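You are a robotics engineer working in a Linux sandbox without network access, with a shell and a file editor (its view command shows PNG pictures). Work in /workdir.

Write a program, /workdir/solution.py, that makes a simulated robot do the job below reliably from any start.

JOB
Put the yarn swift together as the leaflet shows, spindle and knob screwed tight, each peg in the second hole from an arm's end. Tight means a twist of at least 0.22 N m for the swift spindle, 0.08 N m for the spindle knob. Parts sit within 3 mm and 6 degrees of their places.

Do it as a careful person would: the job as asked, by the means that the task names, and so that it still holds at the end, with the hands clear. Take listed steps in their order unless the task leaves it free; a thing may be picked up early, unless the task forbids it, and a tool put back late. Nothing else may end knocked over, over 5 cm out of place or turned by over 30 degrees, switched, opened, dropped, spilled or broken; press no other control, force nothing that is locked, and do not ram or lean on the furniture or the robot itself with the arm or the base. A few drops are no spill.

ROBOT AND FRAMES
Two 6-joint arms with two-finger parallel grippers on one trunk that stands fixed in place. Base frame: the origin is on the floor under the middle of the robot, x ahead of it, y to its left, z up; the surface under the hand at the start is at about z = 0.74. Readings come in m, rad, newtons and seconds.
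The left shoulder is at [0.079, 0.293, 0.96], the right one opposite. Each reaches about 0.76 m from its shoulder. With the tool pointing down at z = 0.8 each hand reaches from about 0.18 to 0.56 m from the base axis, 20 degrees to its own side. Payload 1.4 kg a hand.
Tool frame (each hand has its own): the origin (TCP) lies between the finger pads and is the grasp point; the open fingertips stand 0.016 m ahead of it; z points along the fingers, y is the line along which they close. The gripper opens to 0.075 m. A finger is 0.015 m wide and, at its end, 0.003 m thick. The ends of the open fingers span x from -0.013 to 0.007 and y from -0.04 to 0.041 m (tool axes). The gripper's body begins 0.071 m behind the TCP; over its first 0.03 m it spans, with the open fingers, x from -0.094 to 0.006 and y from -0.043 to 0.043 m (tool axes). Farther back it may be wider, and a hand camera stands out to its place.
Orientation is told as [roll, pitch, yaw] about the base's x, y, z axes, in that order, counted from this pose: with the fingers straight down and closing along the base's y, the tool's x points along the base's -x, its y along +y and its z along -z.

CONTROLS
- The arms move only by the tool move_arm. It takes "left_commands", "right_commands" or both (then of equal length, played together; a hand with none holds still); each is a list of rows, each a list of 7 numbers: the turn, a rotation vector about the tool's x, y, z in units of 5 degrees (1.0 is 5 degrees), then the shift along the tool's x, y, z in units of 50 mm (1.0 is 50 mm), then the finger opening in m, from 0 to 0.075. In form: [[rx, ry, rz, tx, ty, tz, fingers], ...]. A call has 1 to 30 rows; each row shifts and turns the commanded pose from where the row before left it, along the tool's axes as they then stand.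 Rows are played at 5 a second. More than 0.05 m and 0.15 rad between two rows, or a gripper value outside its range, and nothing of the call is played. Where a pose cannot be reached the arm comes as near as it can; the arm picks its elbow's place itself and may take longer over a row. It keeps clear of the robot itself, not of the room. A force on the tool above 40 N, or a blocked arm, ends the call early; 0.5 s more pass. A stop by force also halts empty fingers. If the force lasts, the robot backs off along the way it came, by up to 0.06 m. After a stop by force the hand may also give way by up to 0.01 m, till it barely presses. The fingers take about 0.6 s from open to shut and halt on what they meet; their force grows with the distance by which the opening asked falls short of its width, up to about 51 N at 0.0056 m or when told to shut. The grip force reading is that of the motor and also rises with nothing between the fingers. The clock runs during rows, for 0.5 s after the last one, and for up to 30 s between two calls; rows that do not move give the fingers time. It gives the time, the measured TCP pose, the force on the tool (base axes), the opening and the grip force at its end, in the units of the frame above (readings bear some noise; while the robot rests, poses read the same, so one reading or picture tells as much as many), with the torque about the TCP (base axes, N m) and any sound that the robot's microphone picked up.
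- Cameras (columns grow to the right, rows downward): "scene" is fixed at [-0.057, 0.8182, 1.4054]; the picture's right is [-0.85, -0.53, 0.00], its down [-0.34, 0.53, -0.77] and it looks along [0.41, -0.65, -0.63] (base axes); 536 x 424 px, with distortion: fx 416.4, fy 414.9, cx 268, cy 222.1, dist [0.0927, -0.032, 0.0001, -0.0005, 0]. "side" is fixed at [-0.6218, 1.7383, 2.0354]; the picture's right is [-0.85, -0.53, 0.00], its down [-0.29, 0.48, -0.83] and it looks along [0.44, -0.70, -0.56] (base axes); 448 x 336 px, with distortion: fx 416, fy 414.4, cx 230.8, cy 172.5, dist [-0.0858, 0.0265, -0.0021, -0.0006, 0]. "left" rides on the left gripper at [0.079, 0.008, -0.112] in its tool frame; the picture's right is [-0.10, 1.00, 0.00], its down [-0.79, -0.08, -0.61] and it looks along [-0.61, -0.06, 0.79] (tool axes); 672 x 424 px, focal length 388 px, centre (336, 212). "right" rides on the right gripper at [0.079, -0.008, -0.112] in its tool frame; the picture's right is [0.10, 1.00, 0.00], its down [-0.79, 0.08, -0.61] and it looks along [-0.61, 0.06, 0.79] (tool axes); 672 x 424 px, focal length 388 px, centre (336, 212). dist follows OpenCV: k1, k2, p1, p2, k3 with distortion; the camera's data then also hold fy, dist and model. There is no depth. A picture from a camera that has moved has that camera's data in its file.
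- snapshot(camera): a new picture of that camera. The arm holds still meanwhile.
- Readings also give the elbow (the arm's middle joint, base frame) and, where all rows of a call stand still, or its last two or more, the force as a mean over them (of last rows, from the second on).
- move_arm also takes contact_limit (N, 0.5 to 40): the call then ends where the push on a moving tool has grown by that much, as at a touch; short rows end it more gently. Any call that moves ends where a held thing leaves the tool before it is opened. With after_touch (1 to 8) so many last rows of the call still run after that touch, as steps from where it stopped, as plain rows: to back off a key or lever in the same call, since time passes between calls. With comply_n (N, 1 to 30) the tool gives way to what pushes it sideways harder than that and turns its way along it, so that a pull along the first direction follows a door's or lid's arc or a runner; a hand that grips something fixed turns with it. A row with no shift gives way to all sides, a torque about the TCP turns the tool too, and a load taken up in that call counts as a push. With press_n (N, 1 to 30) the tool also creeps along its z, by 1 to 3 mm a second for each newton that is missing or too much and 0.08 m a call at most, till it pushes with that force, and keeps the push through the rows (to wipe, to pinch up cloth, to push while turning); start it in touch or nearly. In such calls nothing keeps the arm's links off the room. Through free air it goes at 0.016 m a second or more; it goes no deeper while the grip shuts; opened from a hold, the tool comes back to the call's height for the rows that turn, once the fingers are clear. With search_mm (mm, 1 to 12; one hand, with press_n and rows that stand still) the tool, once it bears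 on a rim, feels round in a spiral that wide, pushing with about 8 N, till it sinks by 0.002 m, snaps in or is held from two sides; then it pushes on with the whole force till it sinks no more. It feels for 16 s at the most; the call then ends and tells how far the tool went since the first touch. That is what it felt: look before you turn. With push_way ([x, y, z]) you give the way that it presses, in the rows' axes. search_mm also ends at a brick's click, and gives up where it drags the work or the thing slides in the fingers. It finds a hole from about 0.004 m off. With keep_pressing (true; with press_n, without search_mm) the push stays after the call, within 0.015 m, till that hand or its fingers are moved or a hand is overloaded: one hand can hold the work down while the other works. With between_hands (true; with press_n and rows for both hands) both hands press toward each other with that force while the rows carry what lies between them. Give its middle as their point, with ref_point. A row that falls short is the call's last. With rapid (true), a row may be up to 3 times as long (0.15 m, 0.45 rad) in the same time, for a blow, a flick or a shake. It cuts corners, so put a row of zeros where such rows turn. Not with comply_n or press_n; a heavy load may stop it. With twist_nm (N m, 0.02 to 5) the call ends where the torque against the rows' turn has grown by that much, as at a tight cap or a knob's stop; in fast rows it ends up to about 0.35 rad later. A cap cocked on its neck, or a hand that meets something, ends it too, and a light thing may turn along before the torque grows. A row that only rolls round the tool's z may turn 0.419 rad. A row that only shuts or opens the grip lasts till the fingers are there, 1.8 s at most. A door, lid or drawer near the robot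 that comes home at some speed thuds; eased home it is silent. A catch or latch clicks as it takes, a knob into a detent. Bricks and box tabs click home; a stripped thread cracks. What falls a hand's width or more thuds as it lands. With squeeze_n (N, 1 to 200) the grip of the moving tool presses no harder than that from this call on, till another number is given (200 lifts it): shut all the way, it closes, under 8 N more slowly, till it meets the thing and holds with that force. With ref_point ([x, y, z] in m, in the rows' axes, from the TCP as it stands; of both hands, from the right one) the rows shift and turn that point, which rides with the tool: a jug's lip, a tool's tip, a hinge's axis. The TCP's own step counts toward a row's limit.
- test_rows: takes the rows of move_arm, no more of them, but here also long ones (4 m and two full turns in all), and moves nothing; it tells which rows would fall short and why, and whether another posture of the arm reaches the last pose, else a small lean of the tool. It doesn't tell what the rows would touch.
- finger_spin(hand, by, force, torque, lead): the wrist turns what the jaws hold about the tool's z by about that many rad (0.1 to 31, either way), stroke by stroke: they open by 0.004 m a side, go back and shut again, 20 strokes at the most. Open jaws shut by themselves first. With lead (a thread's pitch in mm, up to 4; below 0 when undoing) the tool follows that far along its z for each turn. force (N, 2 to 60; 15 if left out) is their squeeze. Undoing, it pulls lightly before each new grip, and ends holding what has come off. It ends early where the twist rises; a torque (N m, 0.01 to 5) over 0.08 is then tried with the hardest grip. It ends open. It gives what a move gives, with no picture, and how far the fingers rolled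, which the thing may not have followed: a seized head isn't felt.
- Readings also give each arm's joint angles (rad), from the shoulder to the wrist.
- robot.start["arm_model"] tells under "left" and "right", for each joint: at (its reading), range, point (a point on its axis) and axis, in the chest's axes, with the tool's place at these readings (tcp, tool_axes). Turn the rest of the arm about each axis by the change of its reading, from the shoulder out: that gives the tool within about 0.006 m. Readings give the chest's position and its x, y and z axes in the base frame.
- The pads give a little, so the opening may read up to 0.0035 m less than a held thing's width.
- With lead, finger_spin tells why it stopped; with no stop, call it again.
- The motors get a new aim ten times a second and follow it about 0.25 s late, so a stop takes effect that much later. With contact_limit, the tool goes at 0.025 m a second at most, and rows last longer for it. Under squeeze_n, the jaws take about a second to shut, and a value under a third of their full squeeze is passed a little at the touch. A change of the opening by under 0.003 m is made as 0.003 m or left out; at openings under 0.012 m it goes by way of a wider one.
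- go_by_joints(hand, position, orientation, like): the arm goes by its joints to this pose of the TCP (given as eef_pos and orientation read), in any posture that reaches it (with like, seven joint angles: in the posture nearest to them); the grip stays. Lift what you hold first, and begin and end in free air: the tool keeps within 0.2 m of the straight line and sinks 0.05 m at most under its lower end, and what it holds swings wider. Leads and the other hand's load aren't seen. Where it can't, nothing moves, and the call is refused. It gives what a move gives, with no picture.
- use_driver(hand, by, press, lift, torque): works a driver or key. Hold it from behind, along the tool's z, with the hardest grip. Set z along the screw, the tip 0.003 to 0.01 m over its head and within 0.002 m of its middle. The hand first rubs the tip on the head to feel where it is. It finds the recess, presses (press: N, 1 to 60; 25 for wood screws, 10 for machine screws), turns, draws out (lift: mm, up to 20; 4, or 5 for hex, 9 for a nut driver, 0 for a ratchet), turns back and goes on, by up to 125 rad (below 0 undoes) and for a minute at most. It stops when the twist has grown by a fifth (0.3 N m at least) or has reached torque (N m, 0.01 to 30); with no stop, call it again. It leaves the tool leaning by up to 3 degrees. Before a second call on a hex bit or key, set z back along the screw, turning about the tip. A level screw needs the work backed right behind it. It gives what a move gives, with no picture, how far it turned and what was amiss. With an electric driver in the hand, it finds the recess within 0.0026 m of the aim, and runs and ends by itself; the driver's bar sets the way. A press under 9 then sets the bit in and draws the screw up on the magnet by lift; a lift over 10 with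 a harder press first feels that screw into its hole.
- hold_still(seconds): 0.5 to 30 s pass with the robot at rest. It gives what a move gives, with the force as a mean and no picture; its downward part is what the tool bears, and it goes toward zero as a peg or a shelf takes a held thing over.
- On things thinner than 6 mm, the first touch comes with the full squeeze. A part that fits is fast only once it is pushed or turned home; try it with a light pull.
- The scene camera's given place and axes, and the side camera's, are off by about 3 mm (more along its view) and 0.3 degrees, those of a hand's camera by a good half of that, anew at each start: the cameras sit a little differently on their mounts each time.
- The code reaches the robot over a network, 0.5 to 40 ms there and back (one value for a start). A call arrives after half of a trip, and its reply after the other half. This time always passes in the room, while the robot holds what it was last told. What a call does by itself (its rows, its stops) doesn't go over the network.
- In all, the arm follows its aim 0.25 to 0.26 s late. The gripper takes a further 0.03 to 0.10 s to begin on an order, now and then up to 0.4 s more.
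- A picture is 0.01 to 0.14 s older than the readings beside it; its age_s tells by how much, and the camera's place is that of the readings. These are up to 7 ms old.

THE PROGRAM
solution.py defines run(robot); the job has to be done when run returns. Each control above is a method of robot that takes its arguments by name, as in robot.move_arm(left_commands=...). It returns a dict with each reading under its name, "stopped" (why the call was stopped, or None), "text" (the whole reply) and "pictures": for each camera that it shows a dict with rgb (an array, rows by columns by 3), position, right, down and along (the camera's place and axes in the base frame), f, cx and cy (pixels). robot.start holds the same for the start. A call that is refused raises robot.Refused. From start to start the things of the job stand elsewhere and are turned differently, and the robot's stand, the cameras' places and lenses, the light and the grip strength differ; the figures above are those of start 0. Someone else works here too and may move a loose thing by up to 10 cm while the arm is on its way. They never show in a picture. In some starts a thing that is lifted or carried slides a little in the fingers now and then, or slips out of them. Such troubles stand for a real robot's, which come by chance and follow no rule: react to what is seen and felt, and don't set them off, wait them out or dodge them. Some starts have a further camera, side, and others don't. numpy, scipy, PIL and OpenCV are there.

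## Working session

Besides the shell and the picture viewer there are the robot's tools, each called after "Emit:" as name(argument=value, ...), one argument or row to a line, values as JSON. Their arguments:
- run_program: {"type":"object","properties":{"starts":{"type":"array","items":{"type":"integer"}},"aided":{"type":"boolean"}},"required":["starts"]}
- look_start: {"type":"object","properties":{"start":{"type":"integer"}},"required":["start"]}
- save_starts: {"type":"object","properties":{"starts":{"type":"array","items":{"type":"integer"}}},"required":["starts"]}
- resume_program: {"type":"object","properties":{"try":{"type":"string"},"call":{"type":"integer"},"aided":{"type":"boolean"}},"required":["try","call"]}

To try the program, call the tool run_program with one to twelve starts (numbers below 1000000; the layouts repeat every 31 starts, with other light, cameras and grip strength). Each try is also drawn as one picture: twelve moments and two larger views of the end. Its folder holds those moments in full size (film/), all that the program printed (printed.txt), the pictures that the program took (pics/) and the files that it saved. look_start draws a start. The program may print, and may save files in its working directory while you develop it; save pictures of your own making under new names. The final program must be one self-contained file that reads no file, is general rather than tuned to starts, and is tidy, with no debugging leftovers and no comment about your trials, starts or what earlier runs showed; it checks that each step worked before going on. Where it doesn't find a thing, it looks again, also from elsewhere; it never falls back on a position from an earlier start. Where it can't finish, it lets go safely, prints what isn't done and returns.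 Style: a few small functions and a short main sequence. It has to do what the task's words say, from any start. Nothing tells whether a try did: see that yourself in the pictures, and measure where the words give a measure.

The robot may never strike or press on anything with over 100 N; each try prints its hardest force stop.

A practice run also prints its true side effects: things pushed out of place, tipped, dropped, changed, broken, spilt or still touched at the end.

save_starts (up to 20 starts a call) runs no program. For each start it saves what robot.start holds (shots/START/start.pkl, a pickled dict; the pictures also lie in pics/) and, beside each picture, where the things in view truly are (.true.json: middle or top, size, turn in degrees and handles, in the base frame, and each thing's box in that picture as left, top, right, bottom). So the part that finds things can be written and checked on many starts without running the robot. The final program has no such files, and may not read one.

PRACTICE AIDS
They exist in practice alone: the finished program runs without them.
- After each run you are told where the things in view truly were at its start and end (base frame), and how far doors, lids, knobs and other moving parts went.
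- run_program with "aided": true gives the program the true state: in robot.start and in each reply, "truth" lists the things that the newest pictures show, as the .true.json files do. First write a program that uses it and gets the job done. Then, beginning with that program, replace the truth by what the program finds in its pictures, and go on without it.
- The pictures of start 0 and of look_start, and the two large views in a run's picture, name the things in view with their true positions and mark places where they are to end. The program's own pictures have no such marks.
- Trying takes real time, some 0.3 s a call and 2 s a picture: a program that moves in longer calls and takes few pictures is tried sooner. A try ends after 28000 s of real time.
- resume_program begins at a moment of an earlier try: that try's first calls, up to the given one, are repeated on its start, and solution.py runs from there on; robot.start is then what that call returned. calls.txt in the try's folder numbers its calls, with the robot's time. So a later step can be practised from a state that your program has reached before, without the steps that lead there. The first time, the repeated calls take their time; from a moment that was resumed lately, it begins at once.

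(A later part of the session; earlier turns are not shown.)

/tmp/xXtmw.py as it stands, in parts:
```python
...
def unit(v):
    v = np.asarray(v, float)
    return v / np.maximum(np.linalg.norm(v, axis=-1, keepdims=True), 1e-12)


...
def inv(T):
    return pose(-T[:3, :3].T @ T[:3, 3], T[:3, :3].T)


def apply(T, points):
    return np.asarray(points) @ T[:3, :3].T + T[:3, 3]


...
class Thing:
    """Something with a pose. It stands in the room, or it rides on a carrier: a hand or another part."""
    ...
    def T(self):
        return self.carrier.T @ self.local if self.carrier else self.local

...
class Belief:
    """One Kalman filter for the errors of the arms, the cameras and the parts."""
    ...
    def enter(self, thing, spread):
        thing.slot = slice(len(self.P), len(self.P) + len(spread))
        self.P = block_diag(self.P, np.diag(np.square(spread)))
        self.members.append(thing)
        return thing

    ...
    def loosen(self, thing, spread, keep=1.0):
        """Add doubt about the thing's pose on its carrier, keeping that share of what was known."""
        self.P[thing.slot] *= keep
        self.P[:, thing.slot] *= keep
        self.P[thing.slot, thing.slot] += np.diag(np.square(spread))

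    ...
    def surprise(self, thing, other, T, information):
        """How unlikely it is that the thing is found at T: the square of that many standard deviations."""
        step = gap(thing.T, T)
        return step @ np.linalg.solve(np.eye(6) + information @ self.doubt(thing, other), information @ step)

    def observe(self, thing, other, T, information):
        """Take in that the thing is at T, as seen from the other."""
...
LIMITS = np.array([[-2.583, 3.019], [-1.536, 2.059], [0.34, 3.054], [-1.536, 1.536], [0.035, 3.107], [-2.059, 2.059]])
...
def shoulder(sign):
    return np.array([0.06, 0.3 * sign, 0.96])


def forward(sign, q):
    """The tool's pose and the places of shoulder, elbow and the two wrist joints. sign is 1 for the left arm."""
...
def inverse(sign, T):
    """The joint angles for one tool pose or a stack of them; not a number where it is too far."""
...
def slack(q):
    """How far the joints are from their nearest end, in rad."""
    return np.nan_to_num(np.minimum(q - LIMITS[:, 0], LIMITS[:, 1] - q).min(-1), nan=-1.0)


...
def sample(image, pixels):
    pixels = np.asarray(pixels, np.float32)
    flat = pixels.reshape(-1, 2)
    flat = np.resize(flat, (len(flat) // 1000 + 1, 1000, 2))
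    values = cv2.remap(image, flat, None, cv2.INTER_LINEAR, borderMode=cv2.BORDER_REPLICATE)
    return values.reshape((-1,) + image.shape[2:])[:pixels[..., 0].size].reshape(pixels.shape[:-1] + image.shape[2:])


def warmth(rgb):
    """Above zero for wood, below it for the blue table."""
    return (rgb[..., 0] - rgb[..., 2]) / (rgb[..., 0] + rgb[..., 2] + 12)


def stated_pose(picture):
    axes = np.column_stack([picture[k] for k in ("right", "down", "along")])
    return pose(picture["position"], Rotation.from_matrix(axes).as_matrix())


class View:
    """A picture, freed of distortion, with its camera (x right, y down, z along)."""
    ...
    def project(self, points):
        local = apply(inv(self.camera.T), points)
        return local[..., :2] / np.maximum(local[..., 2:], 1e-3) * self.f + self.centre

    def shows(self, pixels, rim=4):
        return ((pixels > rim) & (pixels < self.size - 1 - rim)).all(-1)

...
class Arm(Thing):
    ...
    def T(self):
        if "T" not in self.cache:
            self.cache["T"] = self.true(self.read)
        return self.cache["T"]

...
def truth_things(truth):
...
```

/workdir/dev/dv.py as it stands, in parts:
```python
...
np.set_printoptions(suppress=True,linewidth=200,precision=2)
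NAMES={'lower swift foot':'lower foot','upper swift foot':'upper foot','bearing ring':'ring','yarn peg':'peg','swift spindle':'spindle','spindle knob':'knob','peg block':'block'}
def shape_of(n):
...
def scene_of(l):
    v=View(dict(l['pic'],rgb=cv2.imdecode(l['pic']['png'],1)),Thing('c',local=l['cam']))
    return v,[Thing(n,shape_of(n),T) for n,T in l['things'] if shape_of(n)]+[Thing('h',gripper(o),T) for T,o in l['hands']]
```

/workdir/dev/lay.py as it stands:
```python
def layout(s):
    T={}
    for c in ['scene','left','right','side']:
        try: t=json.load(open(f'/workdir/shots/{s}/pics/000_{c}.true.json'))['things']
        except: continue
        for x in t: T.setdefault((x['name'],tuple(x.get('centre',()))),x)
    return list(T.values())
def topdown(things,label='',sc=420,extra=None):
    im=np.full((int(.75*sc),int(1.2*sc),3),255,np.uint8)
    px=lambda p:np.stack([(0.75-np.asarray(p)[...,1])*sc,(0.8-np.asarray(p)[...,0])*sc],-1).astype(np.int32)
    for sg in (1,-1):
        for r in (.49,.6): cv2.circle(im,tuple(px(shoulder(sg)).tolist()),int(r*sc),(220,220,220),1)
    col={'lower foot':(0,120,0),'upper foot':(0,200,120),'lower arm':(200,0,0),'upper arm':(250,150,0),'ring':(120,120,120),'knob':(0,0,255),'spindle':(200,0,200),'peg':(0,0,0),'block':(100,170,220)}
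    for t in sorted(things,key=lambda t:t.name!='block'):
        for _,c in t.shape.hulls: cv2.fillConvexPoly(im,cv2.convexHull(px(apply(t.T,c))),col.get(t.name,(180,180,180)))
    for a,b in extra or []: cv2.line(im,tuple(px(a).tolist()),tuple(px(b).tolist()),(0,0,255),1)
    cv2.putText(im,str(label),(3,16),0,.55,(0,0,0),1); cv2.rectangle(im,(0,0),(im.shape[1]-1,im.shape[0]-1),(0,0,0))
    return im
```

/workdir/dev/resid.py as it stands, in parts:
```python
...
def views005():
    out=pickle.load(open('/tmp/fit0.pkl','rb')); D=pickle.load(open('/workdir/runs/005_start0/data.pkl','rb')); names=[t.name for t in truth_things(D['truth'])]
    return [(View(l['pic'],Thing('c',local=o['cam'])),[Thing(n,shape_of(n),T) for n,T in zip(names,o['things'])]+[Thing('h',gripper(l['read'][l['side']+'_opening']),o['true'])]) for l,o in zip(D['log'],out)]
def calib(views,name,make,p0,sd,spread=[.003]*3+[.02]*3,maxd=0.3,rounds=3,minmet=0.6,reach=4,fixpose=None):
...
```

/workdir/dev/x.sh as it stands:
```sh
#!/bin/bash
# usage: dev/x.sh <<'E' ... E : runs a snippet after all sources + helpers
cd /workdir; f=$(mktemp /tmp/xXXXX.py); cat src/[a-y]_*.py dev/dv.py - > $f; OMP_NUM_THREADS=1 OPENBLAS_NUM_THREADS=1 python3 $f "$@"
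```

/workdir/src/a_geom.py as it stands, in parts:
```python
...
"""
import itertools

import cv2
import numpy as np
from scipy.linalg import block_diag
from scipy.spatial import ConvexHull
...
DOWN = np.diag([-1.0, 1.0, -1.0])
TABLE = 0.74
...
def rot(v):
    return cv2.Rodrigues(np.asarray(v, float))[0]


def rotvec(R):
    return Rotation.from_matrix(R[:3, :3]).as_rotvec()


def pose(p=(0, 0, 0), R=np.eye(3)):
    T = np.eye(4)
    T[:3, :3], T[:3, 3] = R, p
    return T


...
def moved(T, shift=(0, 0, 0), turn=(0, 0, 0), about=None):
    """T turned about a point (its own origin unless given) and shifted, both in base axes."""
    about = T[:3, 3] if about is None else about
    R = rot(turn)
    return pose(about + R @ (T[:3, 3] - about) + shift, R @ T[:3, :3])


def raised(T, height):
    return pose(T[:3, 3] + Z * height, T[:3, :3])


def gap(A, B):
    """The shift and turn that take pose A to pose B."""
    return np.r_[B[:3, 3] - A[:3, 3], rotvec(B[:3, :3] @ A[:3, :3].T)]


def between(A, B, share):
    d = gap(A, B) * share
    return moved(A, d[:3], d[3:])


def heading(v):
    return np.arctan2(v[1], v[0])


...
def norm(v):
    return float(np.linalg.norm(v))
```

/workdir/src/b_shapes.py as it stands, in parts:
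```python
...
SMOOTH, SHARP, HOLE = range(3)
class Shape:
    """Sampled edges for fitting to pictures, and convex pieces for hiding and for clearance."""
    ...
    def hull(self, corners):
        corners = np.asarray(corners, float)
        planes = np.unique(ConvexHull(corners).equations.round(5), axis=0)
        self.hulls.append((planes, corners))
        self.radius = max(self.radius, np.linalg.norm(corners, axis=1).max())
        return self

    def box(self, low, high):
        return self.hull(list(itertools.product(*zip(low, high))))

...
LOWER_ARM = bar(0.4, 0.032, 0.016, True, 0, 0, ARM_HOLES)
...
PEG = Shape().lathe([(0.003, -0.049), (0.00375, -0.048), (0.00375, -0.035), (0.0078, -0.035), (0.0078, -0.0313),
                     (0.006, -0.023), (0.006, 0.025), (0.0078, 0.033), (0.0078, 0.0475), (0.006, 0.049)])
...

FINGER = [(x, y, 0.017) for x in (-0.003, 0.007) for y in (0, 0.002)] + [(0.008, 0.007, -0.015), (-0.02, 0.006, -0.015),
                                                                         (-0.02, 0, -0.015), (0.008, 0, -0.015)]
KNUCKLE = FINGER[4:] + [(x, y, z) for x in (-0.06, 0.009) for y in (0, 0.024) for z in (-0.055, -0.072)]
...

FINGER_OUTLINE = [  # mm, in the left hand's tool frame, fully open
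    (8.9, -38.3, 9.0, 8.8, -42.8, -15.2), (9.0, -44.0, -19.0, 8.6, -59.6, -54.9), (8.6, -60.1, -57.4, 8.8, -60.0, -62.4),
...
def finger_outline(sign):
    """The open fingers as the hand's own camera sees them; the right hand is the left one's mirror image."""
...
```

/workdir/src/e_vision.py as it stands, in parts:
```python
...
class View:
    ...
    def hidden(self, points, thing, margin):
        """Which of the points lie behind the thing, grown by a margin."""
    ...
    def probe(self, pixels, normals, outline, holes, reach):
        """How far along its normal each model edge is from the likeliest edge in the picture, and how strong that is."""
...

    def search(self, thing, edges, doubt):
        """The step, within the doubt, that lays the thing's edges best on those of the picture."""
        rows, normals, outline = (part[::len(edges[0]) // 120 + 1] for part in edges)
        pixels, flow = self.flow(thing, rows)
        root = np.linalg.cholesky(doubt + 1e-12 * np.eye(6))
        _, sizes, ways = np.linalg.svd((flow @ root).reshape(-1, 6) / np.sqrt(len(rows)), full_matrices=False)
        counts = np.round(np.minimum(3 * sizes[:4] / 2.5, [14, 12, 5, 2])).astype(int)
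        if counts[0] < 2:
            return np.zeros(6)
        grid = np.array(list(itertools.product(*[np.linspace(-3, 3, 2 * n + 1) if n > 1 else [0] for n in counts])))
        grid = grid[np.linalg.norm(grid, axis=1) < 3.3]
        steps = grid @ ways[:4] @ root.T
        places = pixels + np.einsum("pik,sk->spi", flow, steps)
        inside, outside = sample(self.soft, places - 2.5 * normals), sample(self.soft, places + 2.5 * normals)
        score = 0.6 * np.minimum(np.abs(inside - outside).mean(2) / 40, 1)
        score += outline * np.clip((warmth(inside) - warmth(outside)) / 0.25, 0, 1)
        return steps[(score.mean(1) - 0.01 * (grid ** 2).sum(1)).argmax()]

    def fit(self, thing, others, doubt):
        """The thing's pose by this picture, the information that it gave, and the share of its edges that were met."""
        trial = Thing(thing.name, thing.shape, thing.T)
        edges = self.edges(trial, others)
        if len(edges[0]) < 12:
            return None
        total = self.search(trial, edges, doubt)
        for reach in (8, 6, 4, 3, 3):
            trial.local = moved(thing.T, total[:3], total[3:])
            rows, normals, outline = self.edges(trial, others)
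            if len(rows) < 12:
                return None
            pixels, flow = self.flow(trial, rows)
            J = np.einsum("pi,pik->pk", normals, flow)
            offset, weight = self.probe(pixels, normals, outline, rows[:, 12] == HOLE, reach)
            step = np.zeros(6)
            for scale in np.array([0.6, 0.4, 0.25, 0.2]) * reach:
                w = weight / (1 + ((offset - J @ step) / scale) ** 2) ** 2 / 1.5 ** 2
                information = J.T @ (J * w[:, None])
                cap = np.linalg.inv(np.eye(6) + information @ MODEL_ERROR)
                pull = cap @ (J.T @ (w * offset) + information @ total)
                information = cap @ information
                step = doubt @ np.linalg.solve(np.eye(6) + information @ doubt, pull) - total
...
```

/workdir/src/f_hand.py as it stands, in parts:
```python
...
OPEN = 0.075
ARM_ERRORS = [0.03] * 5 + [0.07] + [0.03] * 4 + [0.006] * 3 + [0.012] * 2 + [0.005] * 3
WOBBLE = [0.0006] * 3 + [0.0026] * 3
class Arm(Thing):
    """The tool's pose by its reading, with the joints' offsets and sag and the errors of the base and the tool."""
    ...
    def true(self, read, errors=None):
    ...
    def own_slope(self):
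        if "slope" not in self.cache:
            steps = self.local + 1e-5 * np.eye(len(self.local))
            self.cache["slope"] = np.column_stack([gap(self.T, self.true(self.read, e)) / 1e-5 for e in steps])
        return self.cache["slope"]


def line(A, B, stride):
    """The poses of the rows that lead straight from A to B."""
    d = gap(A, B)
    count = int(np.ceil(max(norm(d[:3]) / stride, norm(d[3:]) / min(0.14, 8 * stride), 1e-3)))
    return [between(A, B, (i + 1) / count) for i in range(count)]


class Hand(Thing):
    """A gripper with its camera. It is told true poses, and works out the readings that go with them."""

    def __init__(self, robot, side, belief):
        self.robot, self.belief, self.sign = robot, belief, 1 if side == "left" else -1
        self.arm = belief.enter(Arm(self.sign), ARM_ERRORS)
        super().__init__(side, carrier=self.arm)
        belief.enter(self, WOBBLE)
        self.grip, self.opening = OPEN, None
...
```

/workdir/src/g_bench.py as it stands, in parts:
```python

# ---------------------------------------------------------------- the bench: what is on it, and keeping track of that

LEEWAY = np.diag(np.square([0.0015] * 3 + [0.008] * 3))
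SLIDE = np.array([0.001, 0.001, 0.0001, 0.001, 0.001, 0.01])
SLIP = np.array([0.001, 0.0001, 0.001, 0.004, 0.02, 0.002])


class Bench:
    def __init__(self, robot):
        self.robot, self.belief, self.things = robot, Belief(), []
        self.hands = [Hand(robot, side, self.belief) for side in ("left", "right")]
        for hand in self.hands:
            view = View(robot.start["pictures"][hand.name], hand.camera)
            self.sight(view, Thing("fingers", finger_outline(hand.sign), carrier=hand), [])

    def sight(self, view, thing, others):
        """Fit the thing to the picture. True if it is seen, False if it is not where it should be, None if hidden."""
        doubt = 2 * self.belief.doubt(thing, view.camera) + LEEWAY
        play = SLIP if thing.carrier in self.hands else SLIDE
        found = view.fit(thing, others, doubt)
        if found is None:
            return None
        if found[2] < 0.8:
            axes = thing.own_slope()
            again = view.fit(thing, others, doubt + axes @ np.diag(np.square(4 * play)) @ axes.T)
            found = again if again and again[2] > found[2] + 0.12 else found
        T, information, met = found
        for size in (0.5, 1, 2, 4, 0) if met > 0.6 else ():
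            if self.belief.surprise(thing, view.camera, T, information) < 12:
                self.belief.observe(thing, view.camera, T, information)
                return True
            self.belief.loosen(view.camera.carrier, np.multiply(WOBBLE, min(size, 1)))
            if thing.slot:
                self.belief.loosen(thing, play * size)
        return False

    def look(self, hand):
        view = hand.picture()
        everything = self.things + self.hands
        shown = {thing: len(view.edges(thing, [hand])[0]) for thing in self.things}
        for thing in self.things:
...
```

View /workdir/m.png

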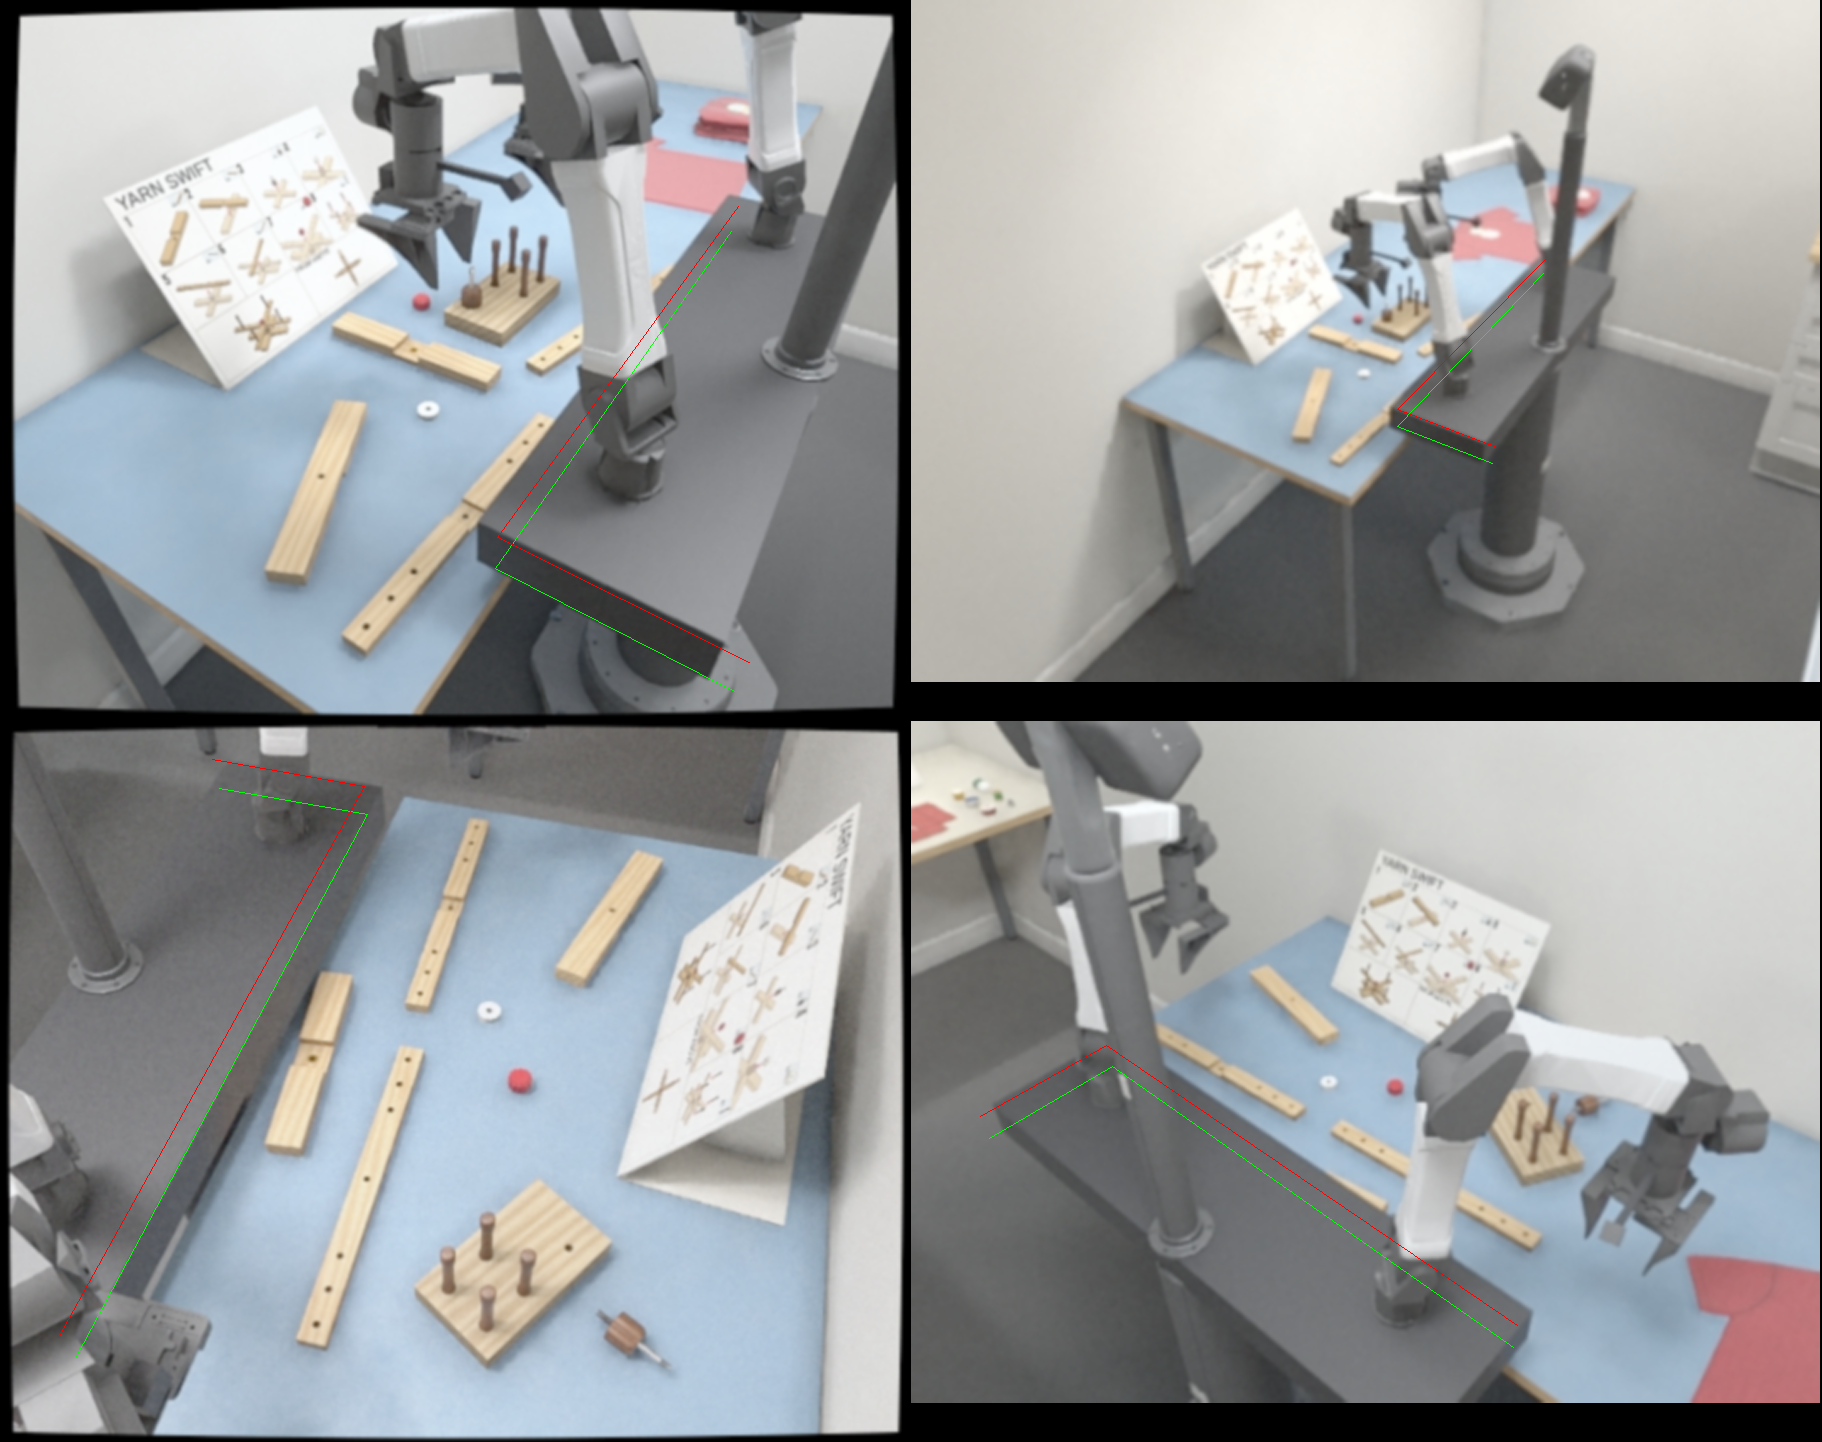

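```bash
cd /workdir; dev/x.sh <<'E'
def view(s,c):
    p=pickle.load(open(f'shots/{s}/start.pkl','rb'))['pictures'][c]; return View(p,Thing('c',local=stated_pose(p)))
def tri(obs):
    A=np.zeros((3,3));b=np.zeros(3)
    for s,c,px in obs:
        v=view(s,c); sc=1.7 if c=='scene' else 2.03; d=unit(v.camera.T[:3,:3]@np.r_[(np.array(px)/sc-.5-v.centre)/v.f,1]); M=np.eye(3)-np.outer(d,d); A+=M;b+=M@v.camera.p
    return np.linalg.solve(A,b).round(3).tolist()
print(tri([(0,'scene',(478,524)),(0,'side',(481,410)),(25,'scene',(384,66))]))
print(tri([(0,'scene',(478,557)),(25,'scene',(384,96))]))
print(tri([(0,'scene',(735,195)),(25,'side',(620,590))]))
E
```

```text
[0.162, 0.431, 0.849]
[0.164, 0.429, 0.801]
[0.155, -0.436, 0.867]
```

```bash
cd /workdir; cat dev/lay.py - <<'E' | dev/x.sh
import collections
acc=collections.defaultdict(list); tabs=[]
for s in range(31):
    d=pickle.load(open(f'shots/{s}/start.pkl','rb')); th=truth_things(layout(s))
    for c in ('scene','side','left','right'):
        if c not in d['pictures']: continue
        p=d['pictures'][c]; v=View(p,Thing('c',local=stated_pose(p)))
        g=np.stack(np.meshgrid(np.arange(.2,.65,.01),np.arange(-.3,.6,.01),[.74]),-1).reshape(-1,3); px=v.project(g); rgb=sample(v.rgb,px[v.shows(px)])
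        w=warmth(rgb); tab=np.median(rgb[w<-0.08],0); tabs.append((s,c,*tab,warmth(tab)))
        if c!='scene': continue
        for t in th:
            pts={'ring':[[.009,0,.005],[-.009,0,.005]],'knob':[[0,0,.011],[0,0,0]],'spindle':[[0,0,-.01]],'peg':[[0,0,.04]],'block':[[-.07,.04,.015],[-.07,-.04,.015]]}.get(t.name,[[x,0,.008] for x in (-.12,-.06,.06,.12)])
            px=v.project(apply(t.T,pts))
            for q in sample(v.rgb,px[v.shows(px)]) if v.shows(px).any() else []: acc[t.name].append(q/tab)
T=np.array([t[2:] for t in tabs]); print('table',np.percentile(T,[0,5,50,95,100],axis=0))
im=np.full((700,1400,3),255,np.uint8)
col={'ring':(120,120,120),'knob':(0,0,255),'spindle':(200,0,200),'peg':(0,0,0),'block':(100,170,220)}
for k,a in acc.items():
    for q in np.log(np.array(a)+.02):
        cv2.circle(im,(int(100+(q[0]-q[2])*300),int(600-(q[0]-q[1])*350)),2,col.get(k,(0,160,0)),-1)
        cv2.circle(im,(int(800+(q[0]-q[2])*300),int(250-q[1]*250)),2,col.get(k,(0,160,0)),-1)
for i in range(-2,8):
    cv2.putText(im,'%.2f'%(i/4),(100+i*75,690),0,.4,(0,0,0));cv2.putText(im,'%.2f'%(i/4),(800+i*75,690),0,.4,(0,0,0)); cv2.putText(im,'%.2f'%(i/4),(3,int(600-i*87.5)),0,.4,(0,0,0))
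for i in range(-7,4): cv2.putText(im,'%.2f'%(i/4),(730,int(250-i*62.5)),0,.4,(0,0,0))
cv2.imwrite('m.png',im)
for s in (0,5,17,30):
    th=truth_things(layout(s)); b=[t for t in th if t.name=='block'][0]
    print([(t.name,apply(inv(b.T),t.p).round(4).tolist()) for t in th if t.name in('peg','spindle')])
print([(s,x['tilt'],x['centre'][2]) for s in range(31) for x in layout(s) if x['name']=='swift spindle'])
E
```

```text
table [[ 85.05 112.58 134.72  -0.3 ]
 [102.71 125.02 142.83  -0.19]
 [131.78 156.57 175.74  -0.14]
 [171.   206.78 236.47  -0.1 ]
 [195.41 238.33 254.34  -0.09]]
[('peg', [0.015, -0.0275, 0.05]), ('peg', [0.015, 0.0285, 0.05]), ('peg', [0.07, -0.0276, 0.05]), ('peg', [0.0701, 0.0275, 0.05]), ('spindle', [-0.054, 0.0291, 0.04])]
[('peg', [0.0141, -0.0277, 0.05]), ('peg', [0.0143, 0.0279, 0.05]), ('peg', [0.0698, -0.0279, 0.05]), ('peg', [0.07, 0.0277, 0.05]), ('spindle', [-0.0688, 0.0602, 0.04])]
[('peg', [0.0154, -0.0281, 0.05]), ('peg', [0.0159, 0.0283, 0.05]), ('peg', [0.0704, -0.0281, 0.05]), ('peg', [0.0709, 0.0283, 0.05]), ('spindle', [-0.0548, 0.0282, 0.04])]
[('peg', [0.0144, -0.0286, 0.05]), ('peg', [0.0146, 0.0278, 0.05]), ('peg', [0.0699, -0.0292, 0.05]), ('peg', [0.0701, 0.0272, 0.05]), ('spindle', [-0.2354, 0.0149, 0.002])]
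[(0, 0, 0.795), (1, 90, 0.757), (2, 90, 0.757), (3, 90, 0.757), (4, 90, 0.757), (5, 2, 0.795), (6, 90, 0.757), (7, 90, 0.757), (8, 0, 0.795), (9, 90, 0.757), (10, 90, 0.757), (11, 90, 0.757), (12, 108, 0.757), (13, 90, 0.757), (14, 90, 0.757), (15, 0, 0.795), (16, 90, 0.758), (17, 0, 0.795), (18, 90, 0.757), (19, 90, 0.757), (20, 107, 0.756), (21, 90, 0.757), (22, 90, 0.757), (23, 90, 0.757), (24, 90, 0.757), (25, 90, 0.758), (26, 90, 0.757), (27, 90, 0.757), (28, 90, 0.757), (29, 90, 0.757), (30, 90, 0.757)]
```

View /workdir/m.png

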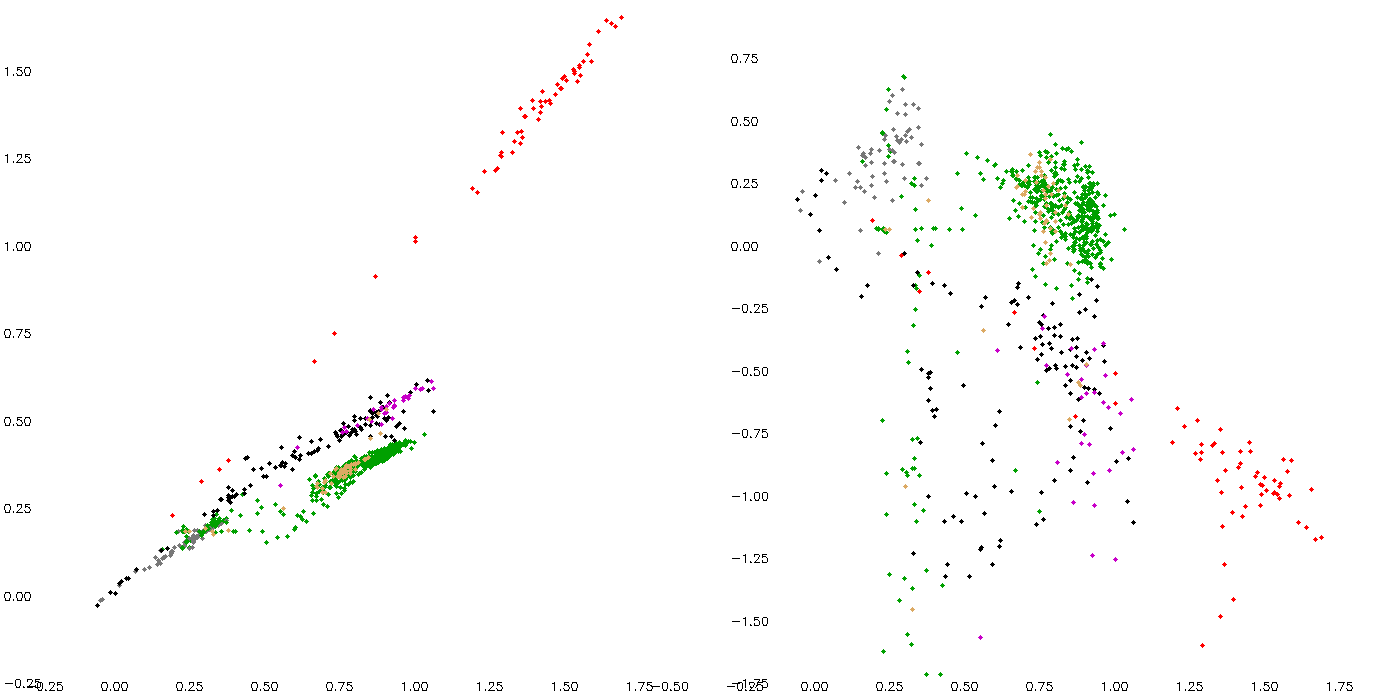

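```bash
cd /workdir; python3 - <<'E'
s=open('src/e_vision.py').read()
a=s.index('    def search(self'); 
s=s[:a]+'''    def search(self, thing, edges, doubt):
        """The step, within the doubt, that lays the thing's edges best on those of the picture."""
        rows, normals, outline = edges
        pixels, flow = self.flow(thing, rows)
        root = np.linalg.cholesky(doubt + 1e-12 * np.eye(6))
        J = np.einsum("pi,pik->pk", normals, flow) @ root
        worth = np.sqrt(np.einsum("pi,ij,pj->p", J, np.linalg.inv(J.T @ J + 50 * np.eye(6)), J))
        picked = np.searchsorted(np.cumsum(worth) / worth.sum(), (np.arange(120) + 0.5) / 120)
        pixels, flow, normals, outline, holes = (part[picked] for part in (pixels, flow, normals, outline, rows[:, 12] == HOLE))
        _, sizes, ways = np.linalg.svd((flow @ root).reshape(-1, 6) / np.sqrt(len(picked)), full_matrices=False)
        counts = np.round(np.minimum(3 * sizes[:4] / 2.5, [14, 12, 5, 2])).astype(int)
        if counts[0] < 2:
            return np.zeros(6)
        grid = np.array(list(itertools.product(*[np.linspace(-3, 3, 2 * n + 1) if n > 1 else [0] for n in counts])))
        grid = grid[np.linalg.norm(grid, axis=1) < 3.3]
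        steps = grid @ ways[:4] @ root.T
        places = pixels + np.einsum("pik,sk->spi", flow, steps)
        inside, outside = sample(self.soft, places - 2.5 * normals), sample(self.soft, places + 2.5 * normals)
        contrast = np.where(holes, (outside - inside).mean(2), np.abs(inside - outside).mean(2))
        score = 0.6 * np.clip(contrast / 40, 0, 1) + outline * np.clip((warmth(inside) - warmth(outside)) / 0.25, 0, 1)
        return steps[(score.mean(1) - 0.01 * (grid ** 2).sum(1)).argmax()]

    def fit(self, thing, others, doubt):
        """Where this picture shows the thing, starting from where it is believed to be."""
        trial = Thing(thing.name, thing.shape, thing.T)
        edges = self.edges(trial, others)
        if len(edges[0]) < 12:
            return None
        total = self.search(trial, edges, doubt)
        for reach in (8, 6, 4, 3, 3):
            trial.local = moved(thing.T, total[:3], total[3:])
            rows, normals, outline = self.edges(trial, others)
            if len(rows) < 12:
                return None
            pixels, flow = self.flow(trial, rows)
            J = np.einsum("pi,pik->pk", normals, flow)
            offset, weight = self.probe(pixels, normals, outline, rows[:, 12] == HOLE, reach)
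            step = np.zeros(6)
            for scale in np.array([0.6, 0.4, 0.25, 0.2]) * reach:
                w = weight / (1 + ((offset - J @ step) / scale) ** 2) ** 2 / 1.5 ** 2
                information = J.T @ (J * w[:, None])
                cap = np.linalg.inv(np.eye(6) + information @ MODEL_ERROR)
                pull = cap @ (J.T @ (w * offset) + information @ total)
                information = cap @ information
                step = doubt @ np.linalg.solve(np.eye(6) + information @ doubt, pull) - total
            total = total + step
        met = (np.abs(offset - J @ step) < 1.5) & (weight > 0.25)
        known = 4 * np.linalg.inv(doubt + LEEWAY)
        weakest = eigh(J[met].T @ J[met] + known, J.T @ J + known, eigvals_only=True)[0]
        return Sighting(moved(thing.T, total[:3], total[3:]), information, met.mean(), weakest, len(met))


class Sighting(NamedTuple):
    """A fitted pose, with the share of the edges that were met: in all, and in the least supported direction."""
    T: np.ndarray
    information: np.ndarray
    met: float
    weakest: float
    count: int

    @property
    def quality(self):
        return self.met + 0.5 * min(self.weakest, 0.6) - 0.3


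MODEL_ERROR = np.diag(np.square([0.00015] * 3 + [0.001] * 3))
LEEWAY = np.diag(np.square([0.0015] * 3 + [0.008] * 3))
'''
open('src/e_vision.py','w').write(s)

s=open('src/a_geom.py').read()
s=s.replace('import itertools\n','import functools\nimport itertools\nfrom typing import NamedTuple\n').replace('import block_diag','import block_diag, eigh')
open('src/a_geom.py','w').write(s)

s=open('src/b_shapes.py').read()
s=s.replace('''    def box(self, low, high):''','''    @functools.cached_property
    def skin(self):
        """Points all over the surface, about a centimetre apart."""
        points = []
        for _, corners in self.hulls:
            for face in corners[ConvexHull(corners).simplices]:
                n = int(np.ptp(face, axis=0).max() / 0.008) + 1
                points += [np.array([i, j, n - i - j]) @ face / n for i in range(n + 1) for j in range(n + 1 - i)]
        points = np.array(points)[np.unique(np.round(np.divide(points, 0.011)), axis=0, return_index=True)[1]]
        return np.vstack([points] + [corners for _, corners in self.hulls])

    def box(self, low, high):''')
a=s.index('FINGER = ['); b=s.index('FINGER_OUTLINE')
s=s[:a]+'''FINGER = [(x, y, 0.0165) for x in (-0.004, 0.007) for y in (0, 0.002)] + [(0.008, 0.007, -0.015), (-0.022, 0.006, -0.015),
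                                                                          (-0.022, 0, -0.015), (0.008, 0, -0.015)]
KNUCKLE = FINGER[4:] + [(x, y, z) for x in (-0.055, 0.009) for y in (0, 0.023) for z in (-0.055, -0.072)]


@functools.cache
def gripper(millimetres):
    """A hand at this opening, in its tool frame: body, motor, wrist, camera and fingers."""
    shape = Shape(0.002).box((-0.094, -0.043, -0.101), (0.008, 0.043, -0.064))
    shape.box((-0.08, -0.035, -0.27), (-0.008, 0.035, -0.1)).box((-0.01, -0.015, -0.17), (0.066, 0.015, -0.125))
    shape.box((0.064, -0.024, -0.142), (0.107, 0.024, -0.113))
    for side in (-1, 1):
        for piece in (FINGER, KNUCKLE):
            shape.hull((np.array(piece) + Y * millimetres / 2000) * [1, side, 1])
    return shape


'''+s[b:]
open('src/b_shapes.py','w').write(s)

s=open('src/f_hand.py').read()
a=s.index('class Hand(Thing)')
s=s[:a]+'''class Trouble(Exception):
    """A step did not go as planned."""


class Hand(Thing):
    """A gripper with its camera. It is told true poses, and works out the readings that go with them."""

    def __init__(self, robot, side, belief):
        self.robot, self.belief, self.sign = robot, belief, 1 if side == "left" else -1
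        self.arm = belief.enter(Arm(self.sign), ARM_ERRORS)
        super().__init__(side, carrier=self.arm)
        belief.enter(self, WOBBLE)
        self.grip, self.held = OPEN, None
        self.note(robot.start)
        self.command, self.lag = self.arm.read, np.zeros(6)
        mount = inv(self.arm.read) @ stated_pose(robot.start["pictures"][side])
        self.camera = belief.enter(Thing("camera", local=mount, carrier=self), [0.002] * 3 + [0.003] * 3)

    def note(self, reply):
        R = Rotation.from_euler("xyz", reply[self.name + "_orientation"]).as_matrix() @ DOWN
        read = pose(reply[self.name + "_eef_pos"], R)
        if self.arm.read is not None:
            keep = np.exp(-norm(gap(self.arm.read, read) * [8, 8, 8, 2, 2, 2]) - 0.02)
            self.local = between(np.eye(4), self.local, keep)
            self.belief.loosen(self, np.multiply(WOBBLE, np.sqrt(1 - keep ** 2)), keep)
            self.belief.loosen(self.arm, np.multiply(ARM_ERRORS, 0.02 * np.sqrt(1 - keep)))
        self.arm.note(read)
        self.reply, self.force = reply, np.array(reply[self.name + "_contact_force"])
        self.opening = reply[self.name + "_opening"]
        self.shape = gripper(round(self.opening * 500) * 2)

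    def picture(self):
        return View(self.robot.snapshot(camera=self.name)["pictures"][self.name], self.camera)

    def reading(self, T):
        """The reading at which the tool truly is at T."""
        read = T
        for _ in range(4):
            d = gap(self.arm.true(read) @ self.local, T)
            read = moved(read, d[:3], d[3:])
        return read

    def joints(self, poses):
        """The joint readings, roughly, for true poses of the tool."""
        return inverse(self.sign, poses) - self.arm.local[:6]

    def play(self, path, **options):
        """Go through these readings, one a row, with the command ahead of them by the lag."""
        aims = [self.command]
        for T in path:
            aims += line(aims[-1], moved(T, self.lag[:3], self.lag[3:]), 0.049)
        for first in range(0, len(aims) - 1, 30):
            part = aims[first:first + 31]
            steps = [inv(A) @ B for A, B in zip(part, part[1:])]
            rows = [[*map(float, np.r_[np.degrees(rotvec(d)) / 5, d[:3, 3] / 0.05]), self.grip] for d in steps]
            self.note(self.robot.move_arm(**{self.name + "_commands": rows}, **options))
            self.command = part[-1]
            stopped = self.reply["stopped"]
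            if stopped or norm(gap(self.command, self.arm.read)[:3]) > 0.03:
                self.rest()
                raise Trouble(f"the {self.name} arm was stopped: {stopped or 'it fell short'}")

    def rest(self):
        """Take the load off the arm: its command becomes the pose that it has."""
        here = {"position": "_eef_pos", "orientation": "_orientation", "like": "_joint angles"}
        self.command, self.lag = self.arm.read, np.zeros(6)
        self.note(self.robot.go_by_joints(hand=self.name, **{key: self.reply[self.name + v] for key, v in here.items()}))

    def trim(self):
        """Make up, from now on, for what friction and load keep the tool behind its command in free air."""
        self.lag = gap(self.arm.read, self.command)

    def go(self, *poses, stride=0.02):
        path = [self.arm.read]
        for T in poses:
            path += line(path[-1], self.reading(T), stride)
        self.play(path[1:])

    def settle(self, T, within, tries=3):
        """Go to T in free air, and correct till it is that near."""
        for _ in range(tries):
            d = gap(self.T, T)
            if max(norm(d[:2]), abs(d[2]) / 2, norm(d[3:]) / 12) < within:
                break
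            self.trim()
            self.go(T)

    def fingers(self, opening):
        self.grip = float(np.clip(opening, 0, OPEN))
        self.play([self.arm.read])
'''
open('src/f_hand.py','w').write(s)

open('src/g_bench.py','w').write('''

# ---------------------------------------------------------------- the bench: what is on it, and keeping track of that

SLIDE = np.array([0.001, 0.001, 0.0001, 0.001, 0.001, 0.01])
SLIP = np.array([0.001, 0.0001, 0.001, 0.004, 0.02, 0.002])


class Bench:
    def __init__(self, robot):
        self.robot, self.belief, self.things, self.fixtures = robot, Belief(), [], [Thing("stand", STAND)]
        self.hands = [Hand(robot, side, self.belief) for side in ("left", "right")]
        for hand in self.hands:
            view = View(robot.start["pictures"][hand.name], hand.camera)
            self.sight(view, Thing("fingers", finger_outline(hand.sign), carrier=hand), [])

    def sight(self, view, thing, others):
        """Fit the thing to the picture. True if it is seen, False if it is not where it should be, None if hidden."""
        doubt = 2 * self.belief.doubt(thing, view.camera) + LEEWAY
        play = SLIP if thing.carrier in self.hands else SLIDE
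        found = view.fit(thing, others, doubt)
        if found is None:
            return None
        if found.quality < 0.8:
            axes = thing.own_slope()
            again = view.fit(thing, others, doubt + axes @ np.diag(np.square(4 * play)) @ axes.T)
            found = again if again and again.quality > found.quality + 0.1 else found
        for size in (0.5, 1, 2, 4, 0) if found.quality > 0.55 else ():
            if self.belief.surprise(thing, view.camera, found.T, found.information) < 12:
                self.belief.observe(thing, view.camera, found.T, found.information)
                return True
            self.belief.loosen(view.camera.carrier, np.multiply(WOBBLE, min(size, 1)))
            if thing.slot:
                self.belief.loosen(thing, play * size)
        return False

    def look(self, hand):
        view = hand.picture()
        everything = self.things + self.fixtures + self.hands
        shown = {thing: len(view.edges(thing, [hand])[0]) for thing in self.things}
        if hand.held:
            self.belief.loosen(hand.held, SLIP * 0.3)
        seen = {}
        for _ in range(2):
            for thing in sorted(self.things, key=shown.get, reverse=True):
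                if shown[thing] and seen.get(thing, False) is False:
                    seen[thing] = self.sight(view, thing, [other for other in everything if other is not thing])
        return seen
''')
s=open('src/b_shapes.py').read()
s=s.replace('''
FINGER = [''','''STAND = Shape(0.004).box((-0.09, -0.432, 0.8), (0.164, 0.432, 0.85)).box((-0.09, -0.04, 0.8), (-0.01, 0.04, 1.5))
STAND.box((0.01, 0.25, 0.8), (0.11, 0.35, 1.0)).box((0.01, -0.35, 0.8), (0.11, -0.25, 1.0))
LEAFLET = Shape(0.008)
for edge in np.linspace(0, 0.9, 10):
    LEAFLET.hull([(x, y, z) for y in (-0.212, 0.212) for k in (edge, edge + 0.1)
                  for x, z in ((0.1365 * k - 0.0965, 0.265 * k), (0.1365 * k - 0.085, 0))])

FINGER = [''',1)
open('src/b_shapes.py','w').write(s)
E
cat > src/h_plan.py <<'E'


# ---------------------------------------------------------------- room to move, and ways to hold things

CELL, CORNER = 0.002, np.array([-0.1, -0.8])
MARGINS = (0.002, 0.005, 0.01, 0.02)
CROWDING = np.array([np.inf, 2.0, 0.6, 0.15, 0.0])
JOINT_MARGINS = np.array([0.1, 0.1, 0.25, 0.06, 0.1, 0.12])


class Relief:
    """The height of the things on the table, cell by cell, grown by each of the margins."""

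    def __init__(self, things):
        top = np.zeros((550, 850), np.float32)
        pieces = [apply(thing.T, corners) for thing in things for _, corners in thing.shape.hulls]
        for corners in sorted(pieces, key=lambda corners: corners[:, 2].max()):
            cv2.fillConvexPoly(top, cv2.convexHull(self.cells(corners)[:, ::-1].copy()), corners[:, 2].max())
        discs = [cv2.getStructuringElement(cv2.MORPH_ELLIPSE, (2 * round(m / CELL) + 1,) * 2) for m in MARGINS]
        self.tops = np.dstack([np.maximum(cv2.dilate(top, disc) + m, TABLE - 0.001) for m, disc in zip(MARGINS, discs)])

    @staticmethod
    def cells(points):
        return np.clip(np.round((points[..., :2] - CORNER) / CELL), 0, [549, 849]).astype(np.int32)

    def crowding(self, poses, points):
        """For each pose, the cost of how near these points come to anything."""
        points = points @ np.swapaxes(poses[:, :3, :3], 1, 2) + poses[:, None, :3, 3]
        cells = self.cells(points)
        return CROWDING[(points[..., 2:] > self.tops[cells[..., 0], cells[..., 1]]).all(1).sum(1)]


def strain(hand, poses):
    """For each pose of the tool, the cost of how near the joints are to their ends."""
    q = hand.joints(poses)
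    spare = np.nan_to_num(np.minimum(q - LIMITS[:, 0], LIMITS[:, 1] - q), nan=-1.0) / JOINT_MARGINS
    return np.where(spare.min(-1) > 1, (1.5 / np.maximum(spare, 1) ** 2).sum(-1), np.inf)


def cost(hand, poses, relief, opening):
    """For each pose of the tool, how awkward it is; infinite if it is out of reach or in something's way."""
    total = strain(hand, poses)
    reached = np.isfinite(total)
    total[reached] += relief.crowding(poses[reached], gripper(round(opening * 500) * 2).skin)
    return total


class Grip(NamedTuple):
    """How a kind of part is held."""
    width: float
    depth: float  # how far ahead of the TCP the fingers pinch it
    floor: float  # the fingertips stay above this z of the part
    pitch: float  # the lean of the hand that shows its fit best
    pitches: tuple
    offsets: tuple = (0.0,)

    @property
    def opening(self):
        return self.width + 0.02


LEANS = (-0.3, 0, 0.15, 0.3, 0.45, 0.6, 0.75, 0.9)
FOOT_GRIP = Grip(0.044, 0.004, -0.007, 0.25, LEANS, (0, 0.037, 0.05, -0.05, 0.075, -0.075))
ARM_GRIP = Grip(0.032, 0.008, -0.005, 0.25, LEANS, (0, 0.031, 0.045, -0.045, 0.07, -0.07))
GRIPS = {"lower foot": FOOT_GRIP, "upper foot": FOOT_GRIP, "lower arm": ARM_GRIP, "upper arm": ARM_GRIP,
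         "spindle": Grip(0.034, 0.003, -0.021, 0.55, LEANS), "ring": Grip(0.03, 0.011, -0.003, 0.45, LEANS),
         "knob": Grip(0.03, 0.006, -0.0075, 0.45, LEANS), "peg": Grip(0.012, 0.0, -0.008, 0.7, LEANS[5:])}
TURNS = np.arange(24) * np.pi / 12


def is_bar(thing):
    return thing.shape.radius > 0.12


def lies(thing):
    return abs(thing.T[2, 2]) < 0.6


def tool_at(yaw, pitch):
    """The tool's axes when it closes level, faces that way and leans forward by the pitch."""
    return rot(Z * yaw) @ rot(-Y * pitch) @ DOWN


def ways_to_hold(thing):
    """Every way, as yaw, pitch and offset from the middle, to hold the thing as it lies or stands."""
    grip = GRIPS[thing.name]
    if lies(thing):
        return list(itertools.product((0, np.pi), np.arange(-0.9, 0.91, 0.1), (0,)))
    return list(itertools.product((0, np.pi) if is_bar(thing) else TURNS, grip.pitches, grip.offsets))


def grasp(thing, way):
    """The pose of the tool for one of those ways."""
    (yaw, pitch, offset), grip, T = way, GRIPS[thing.name], thing.T
    below = (0.016 - grip.depth) * np.cos(pitch) + 0.007 * abs(np.sin(pitch))
    if lies(thing):
        yaw += heading(T[:3, 2])
        pinch = apply(T, Z * (grip.floor + 0.009))
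        pinch[2] = max(pinch[2], TABLE + 0.002 + below)
    else:
        yaw += heading(T[:3, 0]) if is_bar(thing) else 0
        along = np.cos(yaw) * X + np.sin(yaw) * Y
        pinch = apply(T, Z * (grip.floor + below)) + offset * unit(along - T[:3, 2] * (along @ T[:3, 2]))
    R = tool_at(yaw, pitch)
    return pose(pinch - R[:, 2] * grip.depth, R)


def before(T):
    """Where the tool waits and looks before a grasp at T."""
    return raised(T @ pose(-0.025 * Z), 0.025)


def variants(thing, T):
    """The poses in which the thing looks the same as at T."""
    return np.array([T @ pose(R=rot(Z * turn)) for turn in ((0, np.pi) if is_bar(thing) else TURNS)])


def delivery(hand, thing, G, goals, rise, relief):
    """For holds G (the tool in the thing's frame) and each goal, the cost of setting the thing there from above."""
    grip = GRIPS[thing.name]
    poses = (goals[None] @ G[:, None]).reshape(-1, 4, 4)
    above = poses.copy()
    above[:, 2, 3] += rise
    total = strain(hand, above) / 2 + 1.5 * np.abs(np.arcsin(np.clip(-poses[:, 2, 0], -1, 1)) - grip.pitch)
    reached = np.isfinite(total)
    total[reached] += cost(hand, poses[reached], relief, grip.width + 0.01)
    return total.reshape(len(G), len(goals))


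def plan_move(hands, thing, goal, rise, relief):
    """The cheapest way to take the thing to the goal: cost, hand and way to hold it."""
    ways = ways_to_hold(thing)
    poses = np.array([grasp(thing, way) for way in ways])
    waits = np.array([before(T) for T in poses])
    offsets = np.array(ways)[:, 2]
    best = (np.inf, None, None)
    for hand in hands:
        total = cost(hand, poses, relief, GRIPS[thing.name].opening) + 15 * np.abs(offsets) + 1.0 * (offsets < 0)
        total += cost(hand, waits, relief, GRIPS[thing.name].opening) / 3
        total += 0.15 * np.nan_to_num(np.abs(hand.joints(waits) - hand.joints(hand.T))).max(1)
        able = np.flatnonzero(np.isfinite(total))
        if len(able):
            total = total[able] + delivery(hand, thing, inv(thing.T) @ poses[able], variants(thing, goal), rise, relief).min(1)
            best = min(best, (total.min(), hand, ways[able[total.argmin()]]), key=lambda plan: plan[0])
    return best


def within_reach(hand, read):
    """This reading, drawn towards the arm's base or away from it till the arm can get there."""
    out = unit((read[:3, 3] - shoulder(hand.sign)) * [1, 1, 0])
    for shift in sorted(np.arange(-0.25, 0.1, 0.01), key=abs):
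        if slack(inverse(hand.sign, moved(read, out * shift))) > 0.04:
            return moved(read, out * shift)
    return None


def route(hand, goal, relief):
    """Readings that lead to the goal: up, across by the joints as low as is safe, and down."""
    points = hand.shape.skin
    if hand.held:
        points = np.vstack([points, apply(hand.held.local, hand.held.shape.skin)])
    ends, error = (hand.arm.read, hand.reading(goal)), (inv(hand.arm.read) @ hand.T, inv(hand.reading(goal)) @ goal)
    lowest = [apply(T, points)[:, 2].min() for T in (hand.T, goal)]
    best = (np.inf, None)
    for height, bow in itertools.product((0.765, 0.79, 0.82, 0.85, 0.88, 0.91, 0.94), (0, -0.3, 0.3)):
        tops = [within_reach(hand, raised(T, max(height - low, 0))) for T, low in zip(ends, lowest)]
        if any(T is None for T in tops):
            continue
        qa, qb = inverse(hand.sign, np.array(tops))
        shares = np.linspace(0, 1, int(np.abs((qb - qa) * [1.2, 1.2, 1, 1, 1, 1]).max() / 0.115) + 2 + 3 * (bow != 0))
        q = qa + np.outer(shares, qb - qa) + np.outer(np.sin(np.pi * shares), bow * np.array([0, 1, -1.2, 0.2, 0, 0]))
        across = [forward(hand.sign, joints)[0] for joints in q]
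        path = line(ends[0], tops[0], 0.03)[:-1] + across + line(tops[1], ends[1], 0.025)
        dense = np.array([between(A, B, k) @ between(*error, share) for A, B, share in zip(across, across[1:], shares)
                          for k in (0.33, 0.67, 1)])
        near = [np.linalg.norm(dense[:, :3, 3] - T[:3, 3], axis=1) < 0.03 for T in (hand.T, goal)]
        crowding = relief.crowding(dense, points)
        total = 8 * np.where(near[0] | near[1], np.where(crowding > 2, np.inf, 0), crowding).max() + 0.05 * len(path)
        if slack(q).min() > 0.02 and total < best[0]:
            best = (total, path)
    if best[1] is None:
        raise Trouble(f"the {hand.name} hand finds no clear way")
    return best[1]
E
sed -i 's/gripper(o)/gripper(round(o*500)*2)/' dev/dv.py dev/show.sh; sed -i "s/gripper(l\['read'\]\[l\['side'\]+'_opening'\])/gripper(74)/" dev/resid.py
cat dev/lay.py - <<'E' | dev/x.sh
t=time.time(); print(len(gripper(50).skin),len(LOWER_ARM.skin),len(PEG.skin),time.time()-t)
E
```

```text
1095 354 233 0.14786958694458008
```

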